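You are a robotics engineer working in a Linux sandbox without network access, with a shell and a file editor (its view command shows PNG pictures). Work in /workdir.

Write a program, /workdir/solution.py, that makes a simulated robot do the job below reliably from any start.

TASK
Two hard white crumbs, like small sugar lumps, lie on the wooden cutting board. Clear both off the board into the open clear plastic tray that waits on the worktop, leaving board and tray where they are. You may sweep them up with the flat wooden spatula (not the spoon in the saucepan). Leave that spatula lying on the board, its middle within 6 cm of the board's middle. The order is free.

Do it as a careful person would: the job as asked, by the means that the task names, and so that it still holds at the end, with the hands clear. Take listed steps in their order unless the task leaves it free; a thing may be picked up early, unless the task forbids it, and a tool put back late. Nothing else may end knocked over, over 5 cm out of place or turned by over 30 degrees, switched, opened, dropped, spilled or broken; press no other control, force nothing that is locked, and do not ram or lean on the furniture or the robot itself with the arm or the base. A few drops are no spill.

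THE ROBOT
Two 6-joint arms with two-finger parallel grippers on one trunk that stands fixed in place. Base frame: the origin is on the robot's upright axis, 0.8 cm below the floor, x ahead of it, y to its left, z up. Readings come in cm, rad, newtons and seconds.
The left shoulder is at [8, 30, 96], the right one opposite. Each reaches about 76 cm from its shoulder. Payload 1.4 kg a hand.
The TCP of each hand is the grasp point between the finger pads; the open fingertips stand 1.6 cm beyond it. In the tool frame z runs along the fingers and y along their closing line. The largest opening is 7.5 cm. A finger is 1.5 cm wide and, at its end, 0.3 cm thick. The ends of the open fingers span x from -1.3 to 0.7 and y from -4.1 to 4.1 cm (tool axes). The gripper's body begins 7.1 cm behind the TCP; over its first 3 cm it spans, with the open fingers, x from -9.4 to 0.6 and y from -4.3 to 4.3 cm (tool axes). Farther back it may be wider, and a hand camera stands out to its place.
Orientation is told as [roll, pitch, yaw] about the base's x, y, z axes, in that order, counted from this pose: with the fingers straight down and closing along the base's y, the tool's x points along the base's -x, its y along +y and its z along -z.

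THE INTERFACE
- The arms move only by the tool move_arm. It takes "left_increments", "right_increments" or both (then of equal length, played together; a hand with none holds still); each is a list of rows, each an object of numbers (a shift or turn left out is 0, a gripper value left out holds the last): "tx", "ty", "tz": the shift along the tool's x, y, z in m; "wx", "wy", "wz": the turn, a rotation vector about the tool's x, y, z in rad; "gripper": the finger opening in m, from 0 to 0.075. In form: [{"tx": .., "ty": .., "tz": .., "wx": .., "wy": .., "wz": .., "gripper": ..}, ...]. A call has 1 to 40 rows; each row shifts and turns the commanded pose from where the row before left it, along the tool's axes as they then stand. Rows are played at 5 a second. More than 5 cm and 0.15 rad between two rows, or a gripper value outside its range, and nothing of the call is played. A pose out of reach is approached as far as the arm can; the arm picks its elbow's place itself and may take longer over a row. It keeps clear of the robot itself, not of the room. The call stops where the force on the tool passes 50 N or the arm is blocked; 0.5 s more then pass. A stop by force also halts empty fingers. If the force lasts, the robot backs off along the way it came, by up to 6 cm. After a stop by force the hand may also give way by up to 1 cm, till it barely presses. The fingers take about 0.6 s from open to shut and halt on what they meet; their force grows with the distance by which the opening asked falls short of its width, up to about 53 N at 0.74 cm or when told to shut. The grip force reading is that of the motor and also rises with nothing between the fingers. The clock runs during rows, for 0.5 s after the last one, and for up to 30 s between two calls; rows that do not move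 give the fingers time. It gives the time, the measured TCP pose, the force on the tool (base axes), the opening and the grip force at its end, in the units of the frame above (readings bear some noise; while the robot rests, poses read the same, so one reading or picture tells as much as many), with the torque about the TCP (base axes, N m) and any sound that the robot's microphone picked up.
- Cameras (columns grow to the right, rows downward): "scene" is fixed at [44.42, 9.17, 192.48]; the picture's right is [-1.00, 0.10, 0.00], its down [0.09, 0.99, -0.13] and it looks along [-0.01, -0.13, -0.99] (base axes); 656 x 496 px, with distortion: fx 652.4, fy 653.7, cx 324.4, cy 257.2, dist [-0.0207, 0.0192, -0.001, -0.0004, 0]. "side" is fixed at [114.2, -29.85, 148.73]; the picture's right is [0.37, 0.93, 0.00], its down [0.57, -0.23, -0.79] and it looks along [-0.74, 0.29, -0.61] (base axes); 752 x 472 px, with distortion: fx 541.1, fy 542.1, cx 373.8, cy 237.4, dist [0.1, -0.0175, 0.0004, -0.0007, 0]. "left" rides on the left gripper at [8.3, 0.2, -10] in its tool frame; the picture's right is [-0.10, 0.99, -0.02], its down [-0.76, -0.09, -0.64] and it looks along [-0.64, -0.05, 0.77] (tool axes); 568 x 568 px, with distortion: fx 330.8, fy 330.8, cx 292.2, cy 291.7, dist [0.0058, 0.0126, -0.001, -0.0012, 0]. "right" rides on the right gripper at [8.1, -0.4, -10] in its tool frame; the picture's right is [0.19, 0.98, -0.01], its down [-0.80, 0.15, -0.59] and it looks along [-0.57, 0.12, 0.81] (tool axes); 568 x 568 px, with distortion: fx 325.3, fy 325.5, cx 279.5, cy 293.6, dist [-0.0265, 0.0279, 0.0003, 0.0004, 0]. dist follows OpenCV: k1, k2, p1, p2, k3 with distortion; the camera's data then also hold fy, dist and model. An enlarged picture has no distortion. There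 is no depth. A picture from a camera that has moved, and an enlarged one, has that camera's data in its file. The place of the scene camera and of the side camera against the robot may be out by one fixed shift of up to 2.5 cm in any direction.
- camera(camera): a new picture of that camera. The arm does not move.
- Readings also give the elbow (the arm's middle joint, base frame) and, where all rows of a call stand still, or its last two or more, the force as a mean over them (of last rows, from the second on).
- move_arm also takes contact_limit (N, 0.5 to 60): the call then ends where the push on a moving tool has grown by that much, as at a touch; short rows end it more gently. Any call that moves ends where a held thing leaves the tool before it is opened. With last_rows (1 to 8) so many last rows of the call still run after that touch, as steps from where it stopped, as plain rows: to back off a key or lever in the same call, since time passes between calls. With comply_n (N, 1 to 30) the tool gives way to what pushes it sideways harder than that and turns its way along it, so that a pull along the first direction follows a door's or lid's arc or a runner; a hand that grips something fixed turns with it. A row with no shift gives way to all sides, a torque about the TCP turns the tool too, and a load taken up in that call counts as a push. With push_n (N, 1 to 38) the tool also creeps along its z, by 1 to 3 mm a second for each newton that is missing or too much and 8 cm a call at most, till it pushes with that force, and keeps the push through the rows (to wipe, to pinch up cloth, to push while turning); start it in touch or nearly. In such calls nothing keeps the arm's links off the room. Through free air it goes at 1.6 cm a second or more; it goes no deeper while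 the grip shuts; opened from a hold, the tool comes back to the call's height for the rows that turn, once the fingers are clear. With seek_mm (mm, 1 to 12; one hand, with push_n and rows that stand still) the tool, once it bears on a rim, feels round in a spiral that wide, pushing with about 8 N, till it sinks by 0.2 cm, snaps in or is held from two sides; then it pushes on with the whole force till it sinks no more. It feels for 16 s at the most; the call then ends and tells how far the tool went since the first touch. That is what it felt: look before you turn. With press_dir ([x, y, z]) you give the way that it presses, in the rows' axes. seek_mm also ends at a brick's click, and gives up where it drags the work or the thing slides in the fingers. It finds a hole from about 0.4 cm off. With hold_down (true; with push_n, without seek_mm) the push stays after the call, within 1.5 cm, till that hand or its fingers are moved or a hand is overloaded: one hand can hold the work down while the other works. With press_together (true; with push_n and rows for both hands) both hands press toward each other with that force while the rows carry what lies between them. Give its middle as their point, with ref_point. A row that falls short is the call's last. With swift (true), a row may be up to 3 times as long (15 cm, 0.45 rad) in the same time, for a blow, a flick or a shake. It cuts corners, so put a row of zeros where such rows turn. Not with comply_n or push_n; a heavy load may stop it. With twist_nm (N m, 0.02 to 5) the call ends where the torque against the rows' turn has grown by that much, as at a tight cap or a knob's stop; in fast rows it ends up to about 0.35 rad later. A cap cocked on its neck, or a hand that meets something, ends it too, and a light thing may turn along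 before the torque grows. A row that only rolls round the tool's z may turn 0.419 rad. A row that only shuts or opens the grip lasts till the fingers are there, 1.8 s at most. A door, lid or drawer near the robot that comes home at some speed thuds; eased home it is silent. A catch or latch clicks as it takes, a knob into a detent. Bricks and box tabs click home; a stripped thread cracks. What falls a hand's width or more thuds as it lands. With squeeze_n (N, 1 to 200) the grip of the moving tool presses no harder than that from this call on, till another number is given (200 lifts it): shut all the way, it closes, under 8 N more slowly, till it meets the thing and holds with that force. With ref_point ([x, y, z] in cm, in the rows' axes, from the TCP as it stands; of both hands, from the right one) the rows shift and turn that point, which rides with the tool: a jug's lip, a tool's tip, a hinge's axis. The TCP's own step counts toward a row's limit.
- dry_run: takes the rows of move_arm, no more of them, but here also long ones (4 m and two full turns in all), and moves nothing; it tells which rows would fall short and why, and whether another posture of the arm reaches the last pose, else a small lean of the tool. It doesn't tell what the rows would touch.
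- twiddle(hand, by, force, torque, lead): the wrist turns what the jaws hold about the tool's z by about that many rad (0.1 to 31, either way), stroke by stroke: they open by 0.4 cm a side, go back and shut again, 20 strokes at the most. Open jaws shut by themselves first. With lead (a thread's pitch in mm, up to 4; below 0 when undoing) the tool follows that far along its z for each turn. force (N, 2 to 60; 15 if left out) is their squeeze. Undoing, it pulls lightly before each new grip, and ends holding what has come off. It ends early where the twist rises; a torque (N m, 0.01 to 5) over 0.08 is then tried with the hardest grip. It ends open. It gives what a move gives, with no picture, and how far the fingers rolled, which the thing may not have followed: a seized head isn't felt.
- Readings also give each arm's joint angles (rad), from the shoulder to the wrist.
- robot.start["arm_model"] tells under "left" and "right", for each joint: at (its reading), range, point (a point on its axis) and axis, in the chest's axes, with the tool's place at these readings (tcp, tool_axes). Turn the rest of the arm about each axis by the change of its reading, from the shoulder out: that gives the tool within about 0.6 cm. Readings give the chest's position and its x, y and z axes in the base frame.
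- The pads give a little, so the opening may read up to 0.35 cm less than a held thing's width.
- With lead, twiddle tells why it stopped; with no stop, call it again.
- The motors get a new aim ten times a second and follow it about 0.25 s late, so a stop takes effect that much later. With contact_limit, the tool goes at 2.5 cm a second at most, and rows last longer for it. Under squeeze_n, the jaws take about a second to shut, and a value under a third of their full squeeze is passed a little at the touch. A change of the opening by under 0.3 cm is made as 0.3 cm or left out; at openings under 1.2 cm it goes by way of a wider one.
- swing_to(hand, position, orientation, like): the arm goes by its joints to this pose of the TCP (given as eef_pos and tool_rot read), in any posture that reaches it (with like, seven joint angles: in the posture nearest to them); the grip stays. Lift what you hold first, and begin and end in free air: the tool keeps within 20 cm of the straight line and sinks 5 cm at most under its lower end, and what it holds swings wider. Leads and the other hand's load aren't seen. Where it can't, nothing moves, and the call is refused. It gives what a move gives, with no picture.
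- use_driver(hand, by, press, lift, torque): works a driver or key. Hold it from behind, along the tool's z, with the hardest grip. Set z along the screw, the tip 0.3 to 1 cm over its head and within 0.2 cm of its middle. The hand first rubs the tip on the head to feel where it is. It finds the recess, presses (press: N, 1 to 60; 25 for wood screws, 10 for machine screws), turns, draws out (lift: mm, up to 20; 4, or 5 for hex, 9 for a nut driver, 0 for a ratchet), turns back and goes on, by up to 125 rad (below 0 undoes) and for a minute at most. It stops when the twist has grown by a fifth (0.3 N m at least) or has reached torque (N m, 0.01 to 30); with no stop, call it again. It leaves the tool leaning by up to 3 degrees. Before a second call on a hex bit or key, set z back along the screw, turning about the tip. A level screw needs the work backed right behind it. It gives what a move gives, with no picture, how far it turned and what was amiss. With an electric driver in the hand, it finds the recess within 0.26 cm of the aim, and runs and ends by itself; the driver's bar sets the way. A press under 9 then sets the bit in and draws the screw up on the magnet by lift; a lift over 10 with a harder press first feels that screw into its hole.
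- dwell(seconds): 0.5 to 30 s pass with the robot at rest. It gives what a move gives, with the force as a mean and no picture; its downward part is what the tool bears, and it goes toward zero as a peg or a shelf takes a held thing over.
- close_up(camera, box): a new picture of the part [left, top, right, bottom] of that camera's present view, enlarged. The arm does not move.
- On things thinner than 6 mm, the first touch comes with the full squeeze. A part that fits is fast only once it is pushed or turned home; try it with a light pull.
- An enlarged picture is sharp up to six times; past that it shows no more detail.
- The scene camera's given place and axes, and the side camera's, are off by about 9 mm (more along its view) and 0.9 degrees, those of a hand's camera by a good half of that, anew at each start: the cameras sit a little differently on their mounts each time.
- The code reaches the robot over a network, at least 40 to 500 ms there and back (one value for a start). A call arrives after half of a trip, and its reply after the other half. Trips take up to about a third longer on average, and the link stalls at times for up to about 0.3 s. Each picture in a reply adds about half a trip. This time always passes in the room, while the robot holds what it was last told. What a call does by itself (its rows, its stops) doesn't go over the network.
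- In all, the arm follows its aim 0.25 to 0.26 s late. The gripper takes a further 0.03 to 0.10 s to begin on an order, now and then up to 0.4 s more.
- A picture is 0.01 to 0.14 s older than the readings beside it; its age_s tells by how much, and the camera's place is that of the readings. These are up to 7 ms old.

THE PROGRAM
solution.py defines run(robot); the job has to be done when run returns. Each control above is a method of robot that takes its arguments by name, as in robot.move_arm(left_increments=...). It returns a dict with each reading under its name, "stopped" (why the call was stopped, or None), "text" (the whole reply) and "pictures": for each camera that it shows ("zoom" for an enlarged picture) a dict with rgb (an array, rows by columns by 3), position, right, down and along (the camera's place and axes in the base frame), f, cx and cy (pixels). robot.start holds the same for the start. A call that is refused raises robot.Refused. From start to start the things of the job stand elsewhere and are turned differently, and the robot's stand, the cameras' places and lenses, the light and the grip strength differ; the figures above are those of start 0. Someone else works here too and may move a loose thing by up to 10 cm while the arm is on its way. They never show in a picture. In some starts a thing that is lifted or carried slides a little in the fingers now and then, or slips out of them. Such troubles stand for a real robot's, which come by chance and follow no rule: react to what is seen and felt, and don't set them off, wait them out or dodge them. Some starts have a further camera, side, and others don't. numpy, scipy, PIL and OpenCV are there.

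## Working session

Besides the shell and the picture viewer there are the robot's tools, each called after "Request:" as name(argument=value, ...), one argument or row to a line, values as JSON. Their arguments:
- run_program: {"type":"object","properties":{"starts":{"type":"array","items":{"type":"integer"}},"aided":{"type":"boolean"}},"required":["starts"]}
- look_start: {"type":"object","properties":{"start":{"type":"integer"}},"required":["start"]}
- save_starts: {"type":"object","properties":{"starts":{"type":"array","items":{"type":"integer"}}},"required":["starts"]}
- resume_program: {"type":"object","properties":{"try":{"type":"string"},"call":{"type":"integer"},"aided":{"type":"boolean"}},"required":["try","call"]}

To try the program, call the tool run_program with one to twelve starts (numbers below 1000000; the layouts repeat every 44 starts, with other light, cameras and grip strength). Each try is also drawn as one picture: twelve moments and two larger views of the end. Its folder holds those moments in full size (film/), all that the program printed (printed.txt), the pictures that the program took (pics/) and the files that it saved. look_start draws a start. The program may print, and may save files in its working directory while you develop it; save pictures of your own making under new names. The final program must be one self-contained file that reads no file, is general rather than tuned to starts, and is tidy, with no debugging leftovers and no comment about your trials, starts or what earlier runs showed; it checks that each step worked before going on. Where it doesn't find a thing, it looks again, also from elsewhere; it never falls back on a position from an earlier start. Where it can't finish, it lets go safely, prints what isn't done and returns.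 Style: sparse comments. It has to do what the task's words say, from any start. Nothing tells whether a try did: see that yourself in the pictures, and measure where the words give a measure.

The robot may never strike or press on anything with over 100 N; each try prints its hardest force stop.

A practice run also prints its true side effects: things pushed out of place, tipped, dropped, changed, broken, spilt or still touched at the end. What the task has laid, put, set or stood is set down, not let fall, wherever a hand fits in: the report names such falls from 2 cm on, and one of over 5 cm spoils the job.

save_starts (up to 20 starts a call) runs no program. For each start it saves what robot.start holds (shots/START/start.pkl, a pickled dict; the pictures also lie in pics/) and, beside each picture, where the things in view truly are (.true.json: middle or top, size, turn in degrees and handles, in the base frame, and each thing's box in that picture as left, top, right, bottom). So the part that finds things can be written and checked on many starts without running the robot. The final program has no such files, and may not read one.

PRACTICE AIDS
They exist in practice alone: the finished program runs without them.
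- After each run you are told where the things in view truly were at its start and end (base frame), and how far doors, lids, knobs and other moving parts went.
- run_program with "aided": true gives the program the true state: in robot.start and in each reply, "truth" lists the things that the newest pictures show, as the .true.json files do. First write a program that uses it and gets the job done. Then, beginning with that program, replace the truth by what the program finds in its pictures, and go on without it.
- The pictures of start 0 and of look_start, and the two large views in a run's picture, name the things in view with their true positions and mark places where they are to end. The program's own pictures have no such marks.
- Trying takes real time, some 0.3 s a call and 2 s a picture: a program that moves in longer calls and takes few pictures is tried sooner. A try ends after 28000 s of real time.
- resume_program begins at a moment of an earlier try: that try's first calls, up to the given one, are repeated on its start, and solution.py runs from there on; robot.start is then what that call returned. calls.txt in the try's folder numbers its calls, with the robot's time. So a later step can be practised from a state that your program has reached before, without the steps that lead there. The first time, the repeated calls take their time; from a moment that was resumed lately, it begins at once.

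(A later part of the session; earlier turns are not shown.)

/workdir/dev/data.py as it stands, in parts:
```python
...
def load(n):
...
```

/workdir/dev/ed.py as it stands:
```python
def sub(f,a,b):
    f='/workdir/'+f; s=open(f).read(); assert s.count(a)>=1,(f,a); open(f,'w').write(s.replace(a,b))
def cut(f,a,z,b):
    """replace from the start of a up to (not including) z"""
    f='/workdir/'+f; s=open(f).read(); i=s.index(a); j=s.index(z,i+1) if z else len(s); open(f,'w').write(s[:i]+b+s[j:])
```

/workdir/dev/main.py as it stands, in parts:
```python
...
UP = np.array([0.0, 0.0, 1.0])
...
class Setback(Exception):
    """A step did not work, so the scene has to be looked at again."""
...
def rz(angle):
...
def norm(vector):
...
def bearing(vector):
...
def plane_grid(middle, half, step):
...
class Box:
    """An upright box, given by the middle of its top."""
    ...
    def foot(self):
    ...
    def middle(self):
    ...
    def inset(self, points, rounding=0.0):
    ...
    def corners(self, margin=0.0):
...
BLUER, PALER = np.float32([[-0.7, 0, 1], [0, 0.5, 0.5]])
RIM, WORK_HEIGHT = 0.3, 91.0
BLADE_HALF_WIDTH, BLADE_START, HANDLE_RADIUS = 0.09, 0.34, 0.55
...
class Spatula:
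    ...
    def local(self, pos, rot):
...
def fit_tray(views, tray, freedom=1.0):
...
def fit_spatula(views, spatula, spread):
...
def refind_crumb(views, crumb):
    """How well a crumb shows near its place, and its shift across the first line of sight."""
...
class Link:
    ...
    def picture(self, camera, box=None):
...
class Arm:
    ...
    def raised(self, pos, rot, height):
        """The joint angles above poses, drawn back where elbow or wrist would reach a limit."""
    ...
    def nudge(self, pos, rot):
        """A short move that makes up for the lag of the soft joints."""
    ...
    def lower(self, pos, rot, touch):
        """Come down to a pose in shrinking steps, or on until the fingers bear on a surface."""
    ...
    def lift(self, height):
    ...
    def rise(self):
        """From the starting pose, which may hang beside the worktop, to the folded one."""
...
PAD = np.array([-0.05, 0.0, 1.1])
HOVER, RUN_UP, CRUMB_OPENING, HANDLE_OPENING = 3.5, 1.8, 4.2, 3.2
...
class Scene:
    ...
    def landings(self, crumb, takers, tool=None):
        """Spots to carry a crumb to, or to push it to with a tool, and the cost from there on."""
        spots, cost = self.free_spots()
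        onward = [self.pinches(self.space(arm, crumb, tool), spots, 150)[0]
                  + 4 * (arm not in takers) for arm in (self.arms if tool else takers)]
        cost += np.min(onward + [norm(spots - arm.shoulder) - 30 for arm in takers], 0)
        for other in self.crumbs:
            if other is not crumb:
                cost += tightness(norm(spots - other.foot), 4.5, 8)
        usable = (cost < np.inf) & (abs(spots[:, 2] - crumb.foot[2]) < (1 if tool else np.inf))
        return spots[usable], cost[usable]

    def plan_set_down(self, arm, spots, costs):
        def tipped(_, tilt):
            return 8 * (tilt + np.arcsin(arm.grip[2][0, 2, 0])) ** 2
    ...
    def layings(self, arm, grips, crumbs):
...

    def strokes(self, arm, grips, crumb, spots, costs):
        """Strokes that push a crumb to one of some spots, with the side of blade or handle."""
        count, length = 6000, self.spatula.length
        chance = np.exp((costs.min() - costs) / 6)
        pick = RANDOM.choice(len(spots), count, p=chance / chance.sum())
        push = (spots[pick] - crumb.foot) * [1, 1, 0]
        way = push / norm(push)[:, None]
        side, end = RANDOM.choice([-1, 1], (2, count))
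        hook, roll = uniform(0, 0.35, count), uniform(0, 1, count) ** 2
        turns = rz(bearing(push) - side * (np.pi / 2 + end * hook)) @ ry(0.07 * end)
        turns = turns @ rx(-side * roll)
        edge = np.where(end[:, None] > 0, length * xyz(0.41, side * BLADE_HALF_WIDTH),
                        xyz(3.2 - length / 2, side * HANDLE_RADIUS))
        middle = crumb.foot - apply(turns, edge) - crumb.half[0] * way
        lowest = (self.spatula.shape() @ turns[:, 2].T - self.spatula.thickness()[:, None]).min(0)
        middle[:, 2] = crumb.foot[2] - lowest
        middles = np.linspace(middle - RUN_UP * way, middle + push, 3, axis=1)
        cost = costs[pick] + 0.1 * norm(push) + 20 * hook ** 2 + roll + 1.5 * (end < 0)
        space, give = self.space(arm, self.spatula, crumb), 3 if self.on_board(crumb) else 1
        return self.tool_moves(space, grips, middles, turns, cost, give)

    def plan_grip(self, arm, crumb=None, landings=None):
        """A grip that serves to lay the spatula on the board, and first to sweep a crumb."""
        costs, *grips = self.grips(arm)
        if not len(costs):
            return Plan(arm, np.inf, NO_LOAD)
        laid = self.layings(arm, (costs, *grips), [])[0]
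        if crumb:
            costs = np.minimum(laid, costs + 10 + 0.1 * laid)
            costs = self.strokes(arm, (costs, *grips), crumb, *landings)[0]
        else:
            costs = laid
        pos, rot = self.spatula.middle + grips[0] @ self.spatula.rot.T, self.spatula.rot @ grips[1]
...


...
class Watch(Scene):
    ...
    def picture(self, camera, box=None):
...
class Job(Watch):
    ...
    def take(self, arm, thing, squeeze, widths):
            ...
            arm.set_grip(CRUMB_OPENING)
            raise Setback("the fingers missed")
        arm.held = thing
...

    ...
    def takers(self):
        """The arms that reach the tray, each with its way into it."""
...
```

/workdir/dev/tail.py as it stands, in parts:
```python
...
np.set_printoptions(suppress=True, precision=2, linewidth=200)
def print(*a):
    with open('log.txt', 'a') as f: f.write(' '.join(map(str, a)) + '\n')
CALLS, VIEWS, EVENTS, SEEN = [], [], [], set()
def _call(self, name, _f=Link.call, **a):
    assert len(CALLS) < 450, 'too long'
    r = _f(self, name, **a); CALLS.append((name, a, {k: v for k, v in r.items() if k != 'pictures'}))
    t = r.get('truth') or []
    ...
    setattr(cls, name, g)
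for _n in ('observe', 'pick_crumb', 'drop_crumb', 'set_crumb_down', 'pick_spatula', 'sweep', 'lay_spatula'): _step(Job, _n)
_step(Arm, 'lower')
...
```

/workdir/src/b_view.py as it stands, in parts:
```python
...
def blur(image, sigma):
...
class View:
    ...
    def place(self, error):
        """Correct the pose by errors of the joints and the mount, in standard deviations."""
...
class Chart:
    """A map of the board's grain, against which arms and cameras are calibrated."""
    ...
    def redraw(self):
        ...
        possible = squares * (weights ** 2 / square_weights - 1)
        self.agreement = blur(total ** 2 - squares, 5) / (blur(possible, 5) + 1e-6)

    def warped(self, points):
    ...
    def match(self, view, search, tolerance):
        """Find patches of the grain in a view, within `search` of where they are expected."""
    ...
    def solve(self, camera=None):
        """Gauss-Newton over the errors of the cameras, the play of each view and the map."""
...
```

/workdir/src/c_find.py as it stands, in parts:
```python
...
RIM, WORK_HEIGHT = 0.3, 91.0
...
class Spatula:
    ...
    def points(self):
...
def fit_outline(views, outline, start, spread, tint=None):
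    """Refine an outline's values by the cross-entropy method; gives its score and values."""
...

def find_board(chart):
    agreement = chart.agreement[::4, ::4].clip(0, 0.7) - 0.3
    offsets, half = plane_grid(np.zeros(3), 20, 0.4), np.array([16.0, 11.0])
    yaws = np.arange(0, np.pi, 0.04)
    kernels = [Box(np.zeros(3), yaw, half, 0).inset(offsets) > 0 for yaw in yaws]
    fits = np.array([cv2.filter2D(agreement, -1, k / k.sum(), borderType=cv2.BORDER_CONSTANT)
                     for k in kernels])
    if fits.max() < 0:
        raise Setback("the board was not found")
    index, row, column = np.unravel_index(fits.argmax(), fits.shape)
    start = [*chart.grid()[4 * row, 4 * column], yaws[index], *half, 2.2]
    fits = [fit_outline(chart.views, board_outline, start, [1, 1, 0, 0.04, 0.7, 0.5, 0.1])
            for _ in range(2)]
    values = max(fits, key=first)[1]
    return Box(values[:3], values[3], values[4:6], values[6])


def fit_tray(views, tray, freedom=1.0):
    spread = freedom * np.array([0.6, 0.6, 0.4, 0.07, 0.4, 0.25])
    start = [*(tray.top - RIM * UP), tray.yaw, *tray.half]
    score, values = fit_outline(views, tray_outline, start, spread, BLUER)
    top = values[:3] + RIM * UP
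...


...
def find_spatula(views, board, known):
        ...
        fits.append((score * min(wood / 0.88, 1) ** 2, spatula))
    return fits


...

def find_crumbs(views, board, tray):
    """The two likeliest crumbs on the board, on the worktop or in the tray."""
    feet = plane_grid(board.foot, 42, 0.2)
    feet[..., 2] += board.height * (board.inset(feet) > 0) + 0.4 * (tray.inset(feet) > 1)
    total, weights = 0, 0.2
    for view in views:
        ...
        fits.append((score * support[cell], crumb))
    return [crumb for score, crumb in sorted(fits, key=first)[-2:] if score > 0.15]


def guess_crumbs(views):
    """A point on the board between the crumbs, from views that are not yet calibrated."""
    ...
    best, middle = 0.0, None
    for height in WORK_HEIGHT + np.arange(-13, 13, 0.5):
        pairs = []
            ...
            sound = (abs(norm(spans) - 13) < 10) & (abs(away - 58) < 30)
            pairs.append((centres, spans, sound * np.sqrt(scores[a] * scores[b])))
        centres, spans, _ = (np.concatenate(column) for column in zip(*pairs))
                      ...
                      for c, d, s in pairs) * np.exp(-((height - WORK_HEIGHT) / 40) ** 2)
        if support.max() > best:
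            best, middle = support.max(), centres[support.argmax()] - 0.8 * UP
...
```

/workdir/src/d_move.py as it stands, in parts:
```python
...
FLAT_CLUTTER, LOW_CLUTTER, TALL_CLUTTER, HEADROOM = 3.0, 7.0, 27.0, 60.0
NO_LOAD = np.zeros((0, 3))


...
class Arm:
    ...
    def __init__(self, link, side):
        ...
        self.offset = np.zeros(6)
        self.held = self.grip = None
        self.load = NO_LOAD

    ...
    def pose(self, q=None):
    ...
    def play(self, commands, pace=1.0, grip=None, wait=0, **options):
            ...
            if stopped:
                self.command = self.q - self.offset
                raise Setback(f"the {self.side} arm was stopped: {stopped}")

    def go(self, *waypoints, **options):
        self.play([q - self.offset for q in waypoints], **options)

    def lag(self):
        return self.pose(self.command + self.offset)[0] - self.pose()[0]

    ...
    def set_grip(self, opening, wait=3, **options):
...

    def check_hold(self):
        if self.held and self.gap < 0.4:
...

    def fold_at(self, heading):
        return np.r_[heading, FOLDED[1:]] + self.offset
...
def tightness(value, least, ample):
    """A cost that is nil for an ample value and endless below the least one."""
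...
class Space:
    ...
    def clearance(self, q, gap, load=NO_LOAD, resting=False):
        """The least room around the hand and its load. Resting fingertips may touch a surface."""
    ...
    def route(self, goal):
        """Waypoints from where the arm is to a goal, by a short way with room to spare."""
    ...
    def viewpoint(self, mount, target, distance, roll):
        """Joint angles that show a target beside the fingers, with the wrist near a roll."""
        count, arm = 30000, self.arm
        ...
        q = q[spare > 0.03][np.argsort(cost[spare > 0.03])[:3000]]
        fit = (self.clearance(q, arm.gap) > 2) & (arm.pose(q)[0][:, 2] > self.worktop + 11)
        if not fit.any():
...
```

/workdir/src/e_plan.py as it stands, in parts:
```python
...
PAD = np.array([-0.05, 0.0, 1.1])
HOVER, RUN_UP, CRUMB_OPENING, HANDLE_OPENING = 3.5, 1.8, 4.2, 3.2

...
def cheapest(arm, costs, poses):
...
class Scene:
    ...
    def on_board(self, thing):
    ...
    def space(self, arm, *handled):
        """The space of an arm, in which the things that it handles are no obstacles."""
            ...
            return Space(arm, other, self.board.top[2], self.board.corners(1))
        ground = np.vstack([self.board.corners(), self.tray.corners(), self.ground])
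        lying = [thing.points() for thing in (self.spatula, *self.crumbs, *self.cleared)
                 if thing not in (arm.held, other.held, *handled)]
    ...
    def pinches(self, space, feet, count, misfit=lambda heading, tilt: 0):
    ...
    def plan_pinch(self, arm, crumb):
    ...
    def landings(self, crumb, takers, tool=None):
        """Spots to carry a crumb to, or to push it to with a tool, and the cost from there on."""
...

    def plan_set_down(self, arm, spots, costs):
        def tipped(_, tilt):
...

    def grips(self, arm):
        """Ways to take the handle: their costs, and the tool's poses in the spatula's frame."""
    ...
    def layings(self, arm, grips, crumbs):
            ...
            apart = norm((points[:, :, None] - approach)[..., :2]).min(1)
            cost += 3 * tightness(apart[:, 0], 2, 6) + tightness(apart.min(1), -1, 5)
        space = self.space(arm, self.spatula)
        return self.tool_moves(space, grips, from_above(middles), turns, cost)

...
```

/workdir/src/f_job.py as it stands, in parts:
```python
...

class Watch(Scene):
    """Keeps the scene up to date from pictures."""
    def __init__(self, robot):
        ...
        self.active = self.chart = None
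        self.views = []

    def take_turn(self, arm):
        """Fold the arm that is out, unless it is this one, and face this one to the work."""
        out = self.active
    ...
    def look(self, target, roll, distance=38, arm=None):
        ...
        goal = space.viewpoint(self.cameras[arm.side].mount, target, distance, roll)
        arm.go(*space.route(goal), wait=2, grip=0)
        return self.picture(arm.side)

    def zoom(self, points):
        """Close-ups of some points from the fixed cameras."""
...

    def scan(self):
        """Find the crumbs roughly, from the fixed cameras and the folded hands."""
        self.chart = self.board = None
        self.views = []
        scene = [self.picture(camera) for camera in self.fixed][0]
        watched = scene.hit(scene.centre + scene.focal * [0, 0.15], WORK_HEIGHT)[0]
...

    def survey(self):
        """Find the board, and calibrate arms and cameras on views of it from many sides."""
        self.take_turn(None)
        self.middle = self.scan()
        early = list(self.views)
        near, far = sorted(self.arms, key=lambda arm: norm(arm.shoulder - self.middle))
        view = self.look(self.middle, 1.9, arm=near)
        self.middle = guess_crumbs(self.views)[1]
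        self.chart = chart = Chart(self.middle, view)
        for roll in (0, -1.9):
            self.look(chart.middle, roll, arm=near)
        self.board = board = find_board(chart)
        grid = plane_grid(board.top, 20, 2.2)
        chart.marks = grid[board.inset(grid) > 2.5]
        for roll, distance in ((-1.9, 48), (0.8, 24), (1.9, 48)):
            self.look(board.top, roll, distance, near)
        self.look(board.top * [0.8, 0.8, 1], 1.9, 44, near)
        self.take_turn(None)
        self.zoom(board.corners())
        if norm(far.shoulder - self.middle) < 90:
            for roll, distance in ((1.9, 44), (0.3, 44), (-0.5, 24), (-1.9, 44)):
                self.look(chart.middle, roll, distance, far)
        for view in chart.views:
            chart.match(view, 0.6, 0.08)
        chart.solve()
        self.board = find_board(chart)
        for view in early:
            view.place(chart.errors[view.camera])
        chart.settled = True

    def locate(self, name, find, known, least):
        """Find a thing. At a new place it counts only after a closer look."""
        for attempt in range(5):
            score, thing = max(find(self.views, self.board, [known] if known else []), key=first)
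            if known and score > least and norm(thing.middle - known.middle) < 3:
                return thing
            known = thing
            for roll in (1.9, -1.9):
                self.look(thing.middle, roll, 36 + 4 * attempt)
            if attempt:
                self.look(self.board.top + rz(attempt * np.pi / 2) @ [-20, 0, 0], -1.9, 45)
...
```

View /workdir/dev/v.png

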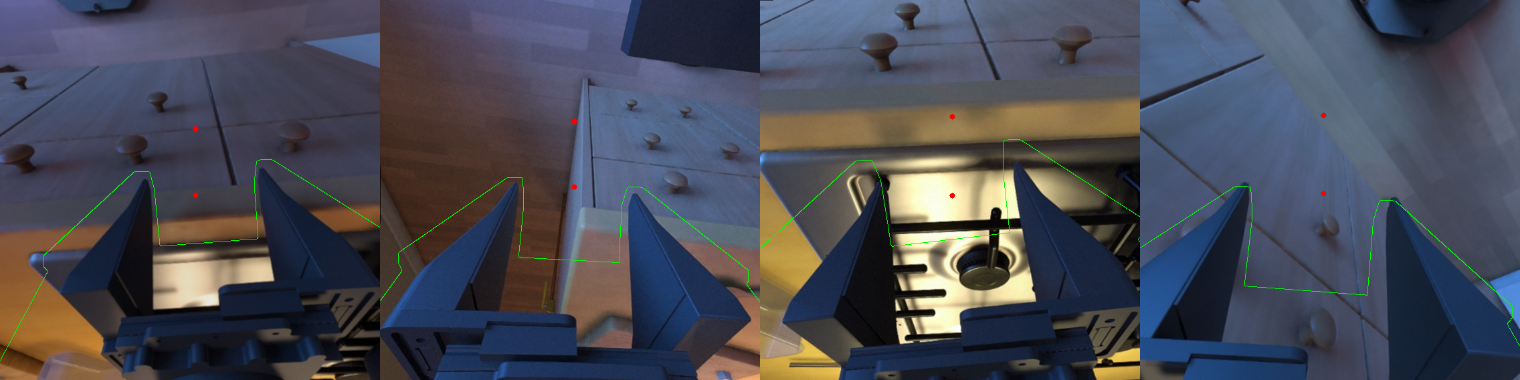

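```bash
cd /workdir/dev && cat > e1.py <<'E'
from ed import *
# --- chart / finders
sub('src/b_view.py','''        self.agreement = blur(total ** 2 - squares, 5) / (blur(possible, 5) + 1e-6)
''','''        self.agreement = (blur(total ** 2 - squares, 5) + 2e-7) / (blur(possible, 5) + 1e-6)
''')
cut('src/c_find.py','def find_board','def fit_tray','''def find_board(chart):
    """The board is the rectangle around the chart's marks in which the views agree."""
    agreement, grid = chart.agreement[::4, ::4].clip(0, 0.7) - 0.3, chart.grid()[::4, ::4]
    seed, half = chart.marks.mean(0), np.array([16.0, 11.0])
    places = []
    for yaw in np.arange(0, np.pi, 0.04):
        shape = Box(seed, yaw, half, 0)
        kernel = shape.inset(plane_grid(seed, 20, 0.4)) > 0
        fit = cv2.filter2D(agreement, -1, kernel / kernel.sum(), borderType=cv2.BORDER_CONSTANT)
        fit[shape.inset(grid) < 0] = -1
        places.append((fit.max(), [*grid.reshape(-1, 3)[fit.argmax()], yaw, *half, 2.2]))
    support, start = max(places, key=first)
    if support < 0:
        raise Setback("the board was not found")
    fits = [fit_outline(chart.views, board_outline, start, [1, 1, 0, 0.04, 0.7, 0.5, 0.1])
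            for _ in range(2)]
    values = max(fits, key=first)[1]
    return Box(values[:3], values[3], values[4:6], values[6])


''')
sub('src/c_find.py','"""The two likeliest crumbs on the board, on the worktop or in the tray."""','"""Possible crumbs on the board, on the worktop or in the tray, with their scores."""')
sub('src/c_find.py','    return [crumb for score, crumb in sorted(fits, key=first)[-2:] if score > 0.15]\n','    return fits\n')
sub('src/c_find.py','def guess_crumbs(views):','def guess_crumbs(views, favoured=None):')
cut('src/c_find.py','            pairs.append((centres, spans, sound','        if support.max() > best','''            pairs.append((centres, spans, sound * np.sqrt(scores[a] * scores[b]),
                          np.full(len(a), 1 + (view is favoured))))
        centres, spans, _, favour = (np.concatenate(column) for column in zip(*pairs))
        support = sum((s * np.exp(-(norm(centres[:, None] - c) / 7) ** 2
                                  - (norm(spans[:, None] - d) / 2.2) ** 2)).max(1)
                      for c, d, s, _ in pairs)
        support *= favour * np.exp(-((height - WORK_HEIGHT) / 40) ** 2)
''')
sub('src/c_find.py','    for height in WORK_HEIGHT + np.arange(-13, 13, 0.5):','    for height in WORK_HEIGHT + np.arange(-13, 13, 0.5) if found else ():')
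# --- arm
sub('src/d_move.py','        self.held = self.grip = None\n','        self.held = self.grip = self.origin = None\n')
sub('src/d_move.py','''                self.command = self.q - self.offset
                raise Setback(f"the {self.side} arm was stopped: {stopped}")
''','''                self.command = self.q - self.offset
                break
        if self.held and self.gap < 0.4:
            self.held, self.load = None, NO_LOAD
            raise Setback(f"the {self.side} hand has lost its hold")
        if stopped:
            raise Setback(f"the {self.side} arm was stopped ({stopped})")
''')
cut('src/d_move.py','    def check_hold','    def fold_at','')
sub('src/d_move.py','fit = (self.clearance(q, arm.gap) > 2)','fit = (self.clearance(q, WIDE_OPEN) > 2)')
sub('src/d_move.py','show a target beside the fingers','show a target ahead of the fingers')
sub('src/d_move.py','NO_LOAD = np.zeros((0, 3))\n','WIDE_OPEN, CRUMB_OPENING, HANDLE_OPENING = 7.5, 4.2, 3.2\nNO_LOAD = np.zeros((0, 3))\n')
sub('src/e_plan.py','HOVER, RUN_UP, CRUMB_OPENING, HANDLE_OPENING = 3.5, 1.8, 4.2, 3.2','HOVER, RUN_UP = 3.5, 1.8')
# --- planning
sub('src/e_plan.py','''        ground = np.vstack([self.board.corners(), self.tray.corners(), self.ground])
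''','''        standing = self.board, self.tray, *self.crumbs
        ground = np.vstack([self.ground, *(thing.corners() for thing in standing)])
''')
cut('src/e_plan.py','    def plan_set_down','    def grips','''    def plan_set_down(self, arm, crumb, rot, takers):
        """A way to leave a crumb, pinched with these tool axes, for the other arm."""
        def tipped(_, tilt):
            return 8 * (tilt + np.arcsin(rot[2, 0])) ** 2

        spots, costs = self.landings(crumb, takers)
        own, poses = self.pinches(self.space(arm, crumb), spots, 150, tipped)
        return cheapest(arm, own + costs, poses)

    def plan_pick(self, crumb, takers):
        """A pinch by an arm that reaches the tray, or by one that can pass the crumb on."""
        plans = [self.plan_pinch(arm, crumb) for arm in self.arms]
        direct = [replace(plan, cost=plan.cost + takers[plan.arm].cost)
                  for plan in plans if plan and plan.arm in takers]
        if direct:
            return min(direct, key=by_cost)
        for plan in filter(None, plans):
            pos, rot = plan.arm.pose(plan.poses[-1])
            relay = self.plan_set_down(plan.arm, crumb, rot, takers)
            if relay and norm(plan.arm.pose(relay.poses[-1])[0] - pos) > 3 * (relay.cost > 25):
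                return replace(plan, cost=plan.cost + relay.cost + 30)
        return None

''')
sub('src/e_plan.py','''            cost += 3 * tightness(apart[:, 0], 2, 6) + tightness(apart.min(1), -1, 5)
''','''            cost += 3 * tightness(apart[:, 0], 2, 6) + tightness(apart.min(1), -1, 5)
            cost += 3 * np.sin(bearing(turns[..., 0]) - bearing(middles - arm.shoulder)) ** 2
''')
# --- looking
sub('src/f_job.py','''        self.views = []

    def take_turn''','''        self.views = []
        self.surveys = 0

    def take_turn''')
sub('src/f_job.py','''        arm.go(*space.route(goal), wait=2, grip=0)
''','''        arm.go(*space.route(goal), wait=2)
        if not arm.held and arm.gap < WIDE_OPEN - 0.5:
            arm.set_grip(WIDE_OPEN, wait=4)
''')
cut('src/f_job.py','    def scan','        scene = [self','''    def scan(self):
        """Find the crumbs roughly, from the fixed cameras and the folded hands."""
''')
cut('src/f_job.py','    def survey',None,'''    def survey(self):
        """Find the board, and calibrate arms and cameras on views of it from many sides."""
        self.take_turn(None)
        self.chart = self.board = None
        self.views = []
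        self.surveys += 1
        side, untouched = (-1) ** (self.surveys - 1), not self.tray
        if untouched:
            self.middle = self.scan()
        early = list(self.views)
        near, far = sorted(self.arms, key=lambda arm: norm(arm.shoulder - self.middle))
        view = self.look(self.middle, 1.9 * side, arm=near)
        if untouched:
            self.middle = guess_crumbs(self.views, view)[1]
        self.chart = chart = Chart(self.middle, view)
        for roll in (0, -1.9):
            self.look(chart.marks.mean(0), roll * side, arm=near)
        self.board = board = find_board(chart)
        grid = plane_grid(board.top, 20, 2.2)
        chart.marks = grid[board.inset(grid) > 2.5]
        for roll, distance in ((-1.9, 48), (0.8, 24), (1.9, 48)):
            self.look(board.top, roll * side, distance, near)
        self.look(board.top * [0.8, 0.8, 1], 1.9 * side, 44, near)
        self.take_turn(None)
        self.zoom(board.corners())
        if norm(far.shoulder - self.middle) < 90:
            for roll, distance in ((1.9, 44), (0.3, 44), (-0.5, 24), (-1.9, 44)):
                self.look(0.7 * chart.middle + 0.3 * board.top, roll, distance, far)
        for view in chart.views:
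            chart.match(view, 0.6, 0.08)
        chart.solve()
        self.board = find_board(chart)
        for view in early:
            view.place(chart.errors[view.camera])
        if untouched:
            fits = find_crumbs(chart.views, self.board)
            if sum(score > 0.33 and self.on_board(crumb) for score, crumb in fits) < 2:
                raise Setback("the board with the crumbs was not found")
        chart.settled = True

    def locate(self, name, find, known, least):
        """Find a thing. At a new place it counts only after a closer look."""
        trusted = known
        for attempt in range(5):
            score, thing = max(find(self.views, self.board, [known] if known else []),
                               key=lambda fit: fit[0] + 0.08 * same_place(fit[1], trusted))
            if score > least - 0.04 * attempt and same_place(thing, known):
                return thing
            known = thing
            for roll in (1.9, -1.9):
                self.look(thing.middle, roll, 36 + 4 * attempt)
            if attempt:
                self.look(self.board.top + rz(attempt * np.pi / 2) @ [-20, 0, 0], -1.9, 45)
        raise Setback(f"the {name} was not found")

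    def in_tray(self, crumb):
        return self.tray.inset(crumb.top) > 1

    def sort_crumbs(self):
        """Choose the likeliest crumbs; tells whether all of them were seen.

        A crumb that was left in the tray still counts while the tray's wall hides it."""
        fits = [(score - 0.08 * (not self.in_tray(crumb)), crumb)
                for score, crumb in find_crumbs(self.views, self.board)]
        fits = [fit for fit in fits if fit[0] > 0.23]
        hidden = self.cleared[sum(self.in_tray(crumb) for _, crumb in fits):]
        fits = sorted(fits + [(0.32, crumb) for crumb in hidden], key=first)
        count = 2 - any(isinstance(arm.held, Box) for arm in self.arms)
        crumbs = [crumb for _, crumb in fits[-count:]]
        self.cleared = [crumb for crumb in crumbs if crumb in hidden or self.in_tray(crumb)]
        self.crumbs = [crumb for crumb in crumbs if crumb not in self.cleared]
        return sum(crumb not in hidden for crumb in crumbs) == count

    def observe(self):
        if self.chart and self.chart.settled:
            self.views = []
            things = [thing for thing in (self.tray, self.spatula) if thing] or [self.board]
            for thing, roll in zip(things + things[::-1], (1.9, 1.9, -1.9, -1.9)):
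                self.look(0.7 * thing.middle + 0.3 * self.board.top, roll)
            self.take_turn(None)
            self.zoom(np.vstack([self.board.corners(), *(thing.corners() for thing in things)]))
            if not any(view in self.chart.views for view in self.views):
                self.middle = self.board.top
                self.survey()
        else:
            self.survey()
        self.tray = self.locate("tray", find_tray, self.tray, 0.4)
        self.spatula = self.locate("spatula", find_spatula, self.spatula, 0.56)
        if not self.on_board(self.spatula):
            self.ground = np.vstack([self.ground, self.spatula.points()])
        for thing, roll in ((self.tray, 0), (self.board, 0.6), (self.tray, 1.2)):
            if self.sort_crumbs():
                return
            self.look(thing.middle, roll, 30)
        self.sort_crumbs()


''')
sub('src/f_job.py','class Watch(Scene):','''def same_place(thing, other, within=3):
    return bool(other) and norm(thing.middle - other.middle) < within


class Watch(Scene):''')
sub('src/c_find.py','def find_crumbs(views, board, tray):','def find_crumbs(views, board):')
sub('src/c_find.py','    feet[..., 2] += board.height * (board.inset(feet) > 0) + 0.4 * (tray.inset(feet) > 1)\n','    feet[..., 2] += board.height * (board.inset(feet) > 0)\n')
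E
python e1.py; grep -h "find_crumbs" ../runs/016*/log.txt | grep -o 'h[0-9.]*)' | sort | uniq -c | tr '\n' ' '; python - <<'E'
import pickle,numpy as np
R=sum((pickle.load(open('/workdir/dev/'+f,'rb')) for f in ('c1.pkl','c2.pkl')),[])
print(np.percentile([r[8] for r in R if r[2] and r[3]],[0,10,50,90,100]))
E
for k in find_tray find_spatula; do grep -h "  $k" ../runs/01[56]*/log.txt | python3 -c "
import sys,re,numpy as np
print(np.percentile([max(eval(re.search(r'\[[^\]]*\]',l).group(0))) for l in sys.stdin],[0,5,10,20,50,90,100]))"; done
```

```text
      1 h0.6)       2 h0.9)      16 h1.0)      45 h1.1)      17 h1.2)      14 h1.3)       9 h1.4)      12 h1.5)       6 h1.6)       1 h1.7)       1 h1.8)       1 h2.0) [0.8820638  1.02193752 1.25548462 1.54874321 1.61643287]
[0.4    0.4285 0.44   0.484  0.55   0.633  0.66  ]
[0.45  0.47  0.572 0.6   0.65  0.698 0.72 ]
```

```bash
cd /workdir/dev && cat > e2.py <<'E'
from ed import *
sub('src/c_find.py','def find_crumbs(views, board):','def find_crumbs(views, board, tray=None):')
sub('src/c_find.py','    feet[..., 2] += board.height * (board.inset(feet) > 0)\n','''    feet[..., 2] += board.height * (board.inset(feet) > 0)
    if tray:
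        feet[..., 2] += TRAY_FLOOR * (tray.inset(feet) > 1)
''')
sub('src/c_find.py','RIM, WORK_HEIGHT = 0.3, 91.0','RIM, TRAY_FLOOR, WORK_HEIGHT = 0.3, 0.4, 91.0')
sub('src/f_job.py','''        fits = [(score - 0.08 * (not self.in_tray(crumb)), crumb)
                for score, crumb in find_crumbs(self.views, self.board)]
''','''        def expected(crumb):
            return self.in_tray(crumb) or any(same_place(crumb, known) for known in self.crumbs)

        fits = [(score - 0.08 * (not expected(crumb)), crumb)
                for score, crumb in find_crumbs(self.views, self.board, self.tray)]
''')
sub('src/f_job.py','score > 0.33 and','score > 0.3 and')
sub('src/f_job.py','self.tray, 0.4)','self.tray, 0.36)')
E
python e2.py; cat > ../src/g_run.py <<'E'
# ---------------------------------------------------------------- the job

MAX_CYCLES, MAX_REPEATS, MAX_STROKES = 24, 6, 3


class Job(Watch):
    def __init__(self, robot):
        super().__init__(robot)
        self.lowered = list(self.arms)
        self.doubted = None

    def confirm(self, name, thing, fit, least):
        """A thing as seen from close by. If it shows poorly, it has to be found there again."""
        score, seen = fit
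        doubted, self.doubted = self.doubted, None
        if score > least:
            return seen
        if same_place(thing, doubted, 0.8):
            return thing
        self.doubted = thing
        raise Setback(f"the {name} does not show at its place")

    def hover(self, arm, q, height=HOVER, opening=None):
        """Go above a pose; the picture from there renews the arm's calibration."""
        self.take_turn(arm)
        if opening:
            arm.set_grip(opening)
        above = arm.raised(*arm.pose(q), height)
        arm.go(*self.space(arm).route(above), pace=0.6 if arm.held else 1, wait=2)
        return self.picture(arm.side)

    def take(self, arm, thing, squeeze, widths):
        opening = arm.gap
        arm.set_grip(0, wait=6, squeeze_n=squeeze)
        if not widths[0] < arm.gap < widths[1]:
            arm.set_grip(opening)
            raise Setback("the fingers missed")
        arm.held, arm.origin = thing, arm.q

    def release(self, arm, opening):
        arm.set_grip(opening)
        arm.held, arm.load = None, NO_LOAD

    def put_down(self, arm, q):
        self.hover(arm, q)
        pos, rot = arm.pose(q)
        arm.lower(pos, rot, touch=True)
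        if arm.held is self.spatula:
            rot = rot @ arm.grip[1].T
            self.spatula = arm.held = replace(self.spatula, middle=pos - rot @ arm.grip[0], rot=rot)
        self.release(arm, HANDLE_OPENING)
        arm.lift(HOVER)

    def move_crumb(self, plan, crumb, takers):
        arm = plan.arm
        view = self.hover(arm, plan.poses[-1], opening=CRUMB_OPENING)
        seen = self.confirm("crumb", crumb, refind_crumb([view], crumb), 0.28)
        pos, rot = arm.pose(plan.poses[-1])
        arm.lower(pos + seen.top - crumb.top, rot, touch=True)
        self.take(arm, crumb, 20, (0.7, 2.8))
        self.crumbs.remove(crumb)
        arm.lift(HOVER)
        self.deliver(arm, takers)

    def deliver(self, arm, takers):
        """Leave the held crumb in the tray, or else where the other arm can take it."""
        if arm not in takers:
            plan = self.plan_set_down(arm, arm.held, arm.pose(arm.origin)[1], takers)
            return self.put_down(arm, plan.poses[-1] if plan else arm.origin)
        crumb, poses = arm.held, takers[arm].poses
        views = [self.hover(arm, poses[0], 1.5), *self.zoom(self.tray.corners(3))]
        self.confirm("tray", self.tray, fit_tray(views, self.tray, 0.3), 0.24)
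        pos, rot = arm.pose(poses[-1])
        arm.lower(pos, rot, touch=False)
        self.release(arm, arm.gap + 1)
        top = np.r_[(pos + rot @ PAD)[:2], self.tray.foot[2] + TRAY_FLOOR + crumb.height]
        self.cleared.append(replace(crumb, top=top))
        return arm.go(*poses[1::-1], pace=0.4)

    def move_spatula(self, plan, takers):
        arm, spatula = plan.arm, self.spatula
        pos, rot = spatula.local(*arm.pose(plan.poses[-1]))
        views = [self.hover(arm, plan.poses[-1], opening=HANDLE_OPENING),
                 *self.zoom(spatula.points())]
        fit = fit_spatula(views, spatula, [0.3, 0.3, 0, 0.015, 0, 0])
        seen = self.confirm("spatula", spatula, fit, 0.32)
        arm.lower(seen.middle + seen.rot @ pos, seen.rot @ rot, touch=True)
        self.take(arm, spatula, 45, (0.5, 1.8))
        arm.grip = pos, rot
        arm.load = (spatula.shape() - HANDLE_RADIUS * UP - pos) @ rot
        arm.lift(HOVER + 1)
        self.use_spatula(arm, takers)

    def use_spatula(self, arm, takers):
        """Sweep the crumbs that no hand can pinch into reach, then lay the spatula on the board."""
        grips = np.zeros(1), *(part[None] for part in arm.grip)
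        for _ in range(MAX_STROKES):
            options = [(self.plan_stroke(arm, grips, crumb, takers), crumb)
                       for crumb in self.crumbs if not self.plan_pick(crumb, takers)]
            if not any(plan for plan, _ in options):
                break
            self.sweep(*min(options, key=lambda option: option[0].cost), grips)
        self.put_down(arm, self.resting_pose(arm, grips))

    def resting_pose(self, arm, grips):
        plan = cheapest(arm, *self.layings(arm, grips, self.crumbs))
        return plan.poses[-1] if plan else arm.origin

    def sweep(self, plan, crumb, grips):
        arm = plan.arm
        (start, _, end), (rot, _, _) = arm.pose(plan.poses)
        way = (end - start) / norm(end - start)
        self.hover(arm, plan.poses[0])
        arm.lower(start, rot, touch=False)
        for pos in np.linspace(start, end, 2 + int(norm(end - start) / 1.5)):
            arm.nudge(pos - 0.1 * UP, rot)
        arm.nudge(end - way + UP, rot)
        arm.lift(HOVER)
        crumb.top = crumb.top + end - start - RUN_UP * way
        expected, self.views = (self.crumbs, self.cleared), []
        self.hover(arm, self.resting_pose(arm, grips))
        self.zoom(self.board.corners())
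        self.sort_crumbs()
        if len(self.crumbs) != len(expected[0]):
            self.crumbs, self.cleared = expected

    def start_step(self, takers):
        picks = [(plan, crumb) for crumb in self.crumbs if (plan := self.plan_pick(crumb, takers))]
        if picks:
            return self.move_crumb(*min(picks, key=lambda pick: pick[0].cost), takers)
        if not self.crumbs and self.spatula_is_placed():
            raise Setback("a crumb was not found")
        for crumb in (*self.crumbs, None):
            if plan := min((self.plan_grip(arm, crumb, takers) for arm in self.arms), key=by_cost):
                return self.move_spatula(plan, takers)
        raise Setback("the spatula is out of reach")

    def spatula_is_placed(self):
        offset = self.spatula.middle - self.board.top
        return norm(offset[:2]) < 5.3 and offset[2] < 1.3

    def left_to_do(self):
        missing = 2 - len(self.cleared)
        tasks = [f"{missing} of the two crumbs not in the tray"] if missing else []
        if not (self.board and self.spatula and self.spatula_is_placed()):
            tasks.append("the spatula not on the middle of the board")
        return tasks

    def get_ready(self):
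        while self.lowered:
            self.lowered[-1].rise()
            self.lowered.pop()
        if self.active and self.active.pose()[0][2] < self.middle[2] + 8:
            self.active.lift(HOVER)

    def cycle(self):
        """Look, and do the next step; tells whether the look showed the job done."""
        self.get_ready()
        holder = next((arm for arm in self.arms if arm.held), None)
        if not (holder and holder.held is self.spatula):
            self.observe()
        if not holder and not self.left_to_do():
            return True
        takers = {plan.arm: plan for plan in map(self.plan_drop, self.arms) if plan}
        if not takers:
            raise Setback("the tray is out of reach")
        if not holder:
            self.start_step(takers)
        elif holder.held is self.spatula:
            self.use_spatula(holder, takers)
        else:
            self.deliver(holder, takers)
        return False

    def withdraw(self):
        """Put back what is still held and fold the arms."""
        self.get_ready()
        for arm in self.arms:
            if arm.held:
                self.put_down(arm, arm.origin)
        self.take_turn(None)
        return True


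def persist(step, tries):
    """Repeat a step until it tells of success or meets the same setback too often."""
    setbacks = []
    for _ in range(tries):
        try:
            if step():
                return
        except Setback as setback:
            print(f"Setback: {setback}.")
            setbacks.append(str(setback))
            if setbacks.count(str(setback)) == MAX_REPEATS:
                return


def run(robot):
    job = Job(robot)
    persist(job.cycle, MAX_CYCLES)
    persist(job.withdraw, MAX_REPEATS)
    undone = job.left_to_do()
    print("Not done: " + "; ".join(undone) + "." if undone else "Done.")
E
cat > e3.py <<'E'
from ed import *
sub('src/e_plan.py','''    def plan_grip(self, arm, crumb=None, landings=None):
        """A grip that serves to lay the spatula on the board, and first to sweep a crumb."""''','''    def plan_stroke(self, arm, grips, crumb, takers):
        return cheapest(arm, *self.strokes(arm, grips, crumb, takers))

    def plan_grip(self, arm, crumb, takers):
        """A grip that serves to sweep a crumb, if one is given, and to lay the spatula down."""''')
sub('src/e_plan.py','crumb, *landings)[0]','crumb, takers)[0]')
sub('src/e_plan.py','''    def strokes(self, arm, grips, crumb, spots, costs):
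        """Strokes that push a crumb to one of some spots, with the side of blade or handle."""
''','''    def strokes(self, arm, grips, crumb, takers):
        """Strokes that push a crumb toward the hands, with the side of blade or handle."""
        spots, costs = self.landings(crumb, takers, self.spatula)
''')
sub('src/e_plan.py','''        usable = (cost < np.inf) & (abs(spots[:, 2] - crumb.foot[2]) < (1 if tool else np.inf))
        return spots[usable], cost[usable]
''','''        usable = (cost < np.inf) & (abs(spots[:, 2] - crumb.foot[2]) < (1 if tool else np.inf))
        if not usable.any():
            raise Setback("there is no free spot for the crumb")
        return spots[usable], cost[usable]
''')
sub('dev/tail.py',"('observe', 'pick_crumb', 'drop_crumb', 'set_crumb_down', 'pick_spatula', 'sweep', 'lay_spatula')","('observe', 'move_crumb', 'deliver', 'put_down', 'move_spatula', 'sweep')")
sub('dev/tail.py',"assert len(CALLS) < 450","assert len(CALLS) < 520")
sub('dev/tail.py',"""def print(*a):
""","""def print(*a):
    if str(a[0]).startswith(('Done', 'Not done')): builtins.print(*a)
""")
E
python e3.py; sh build.sh dev/tail.py; python -c "import main"; python -m pyflakes main.py 2>&1 | head; awk 'length>100' main.py
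```

```text
python3.13: No module named pyflakes
```

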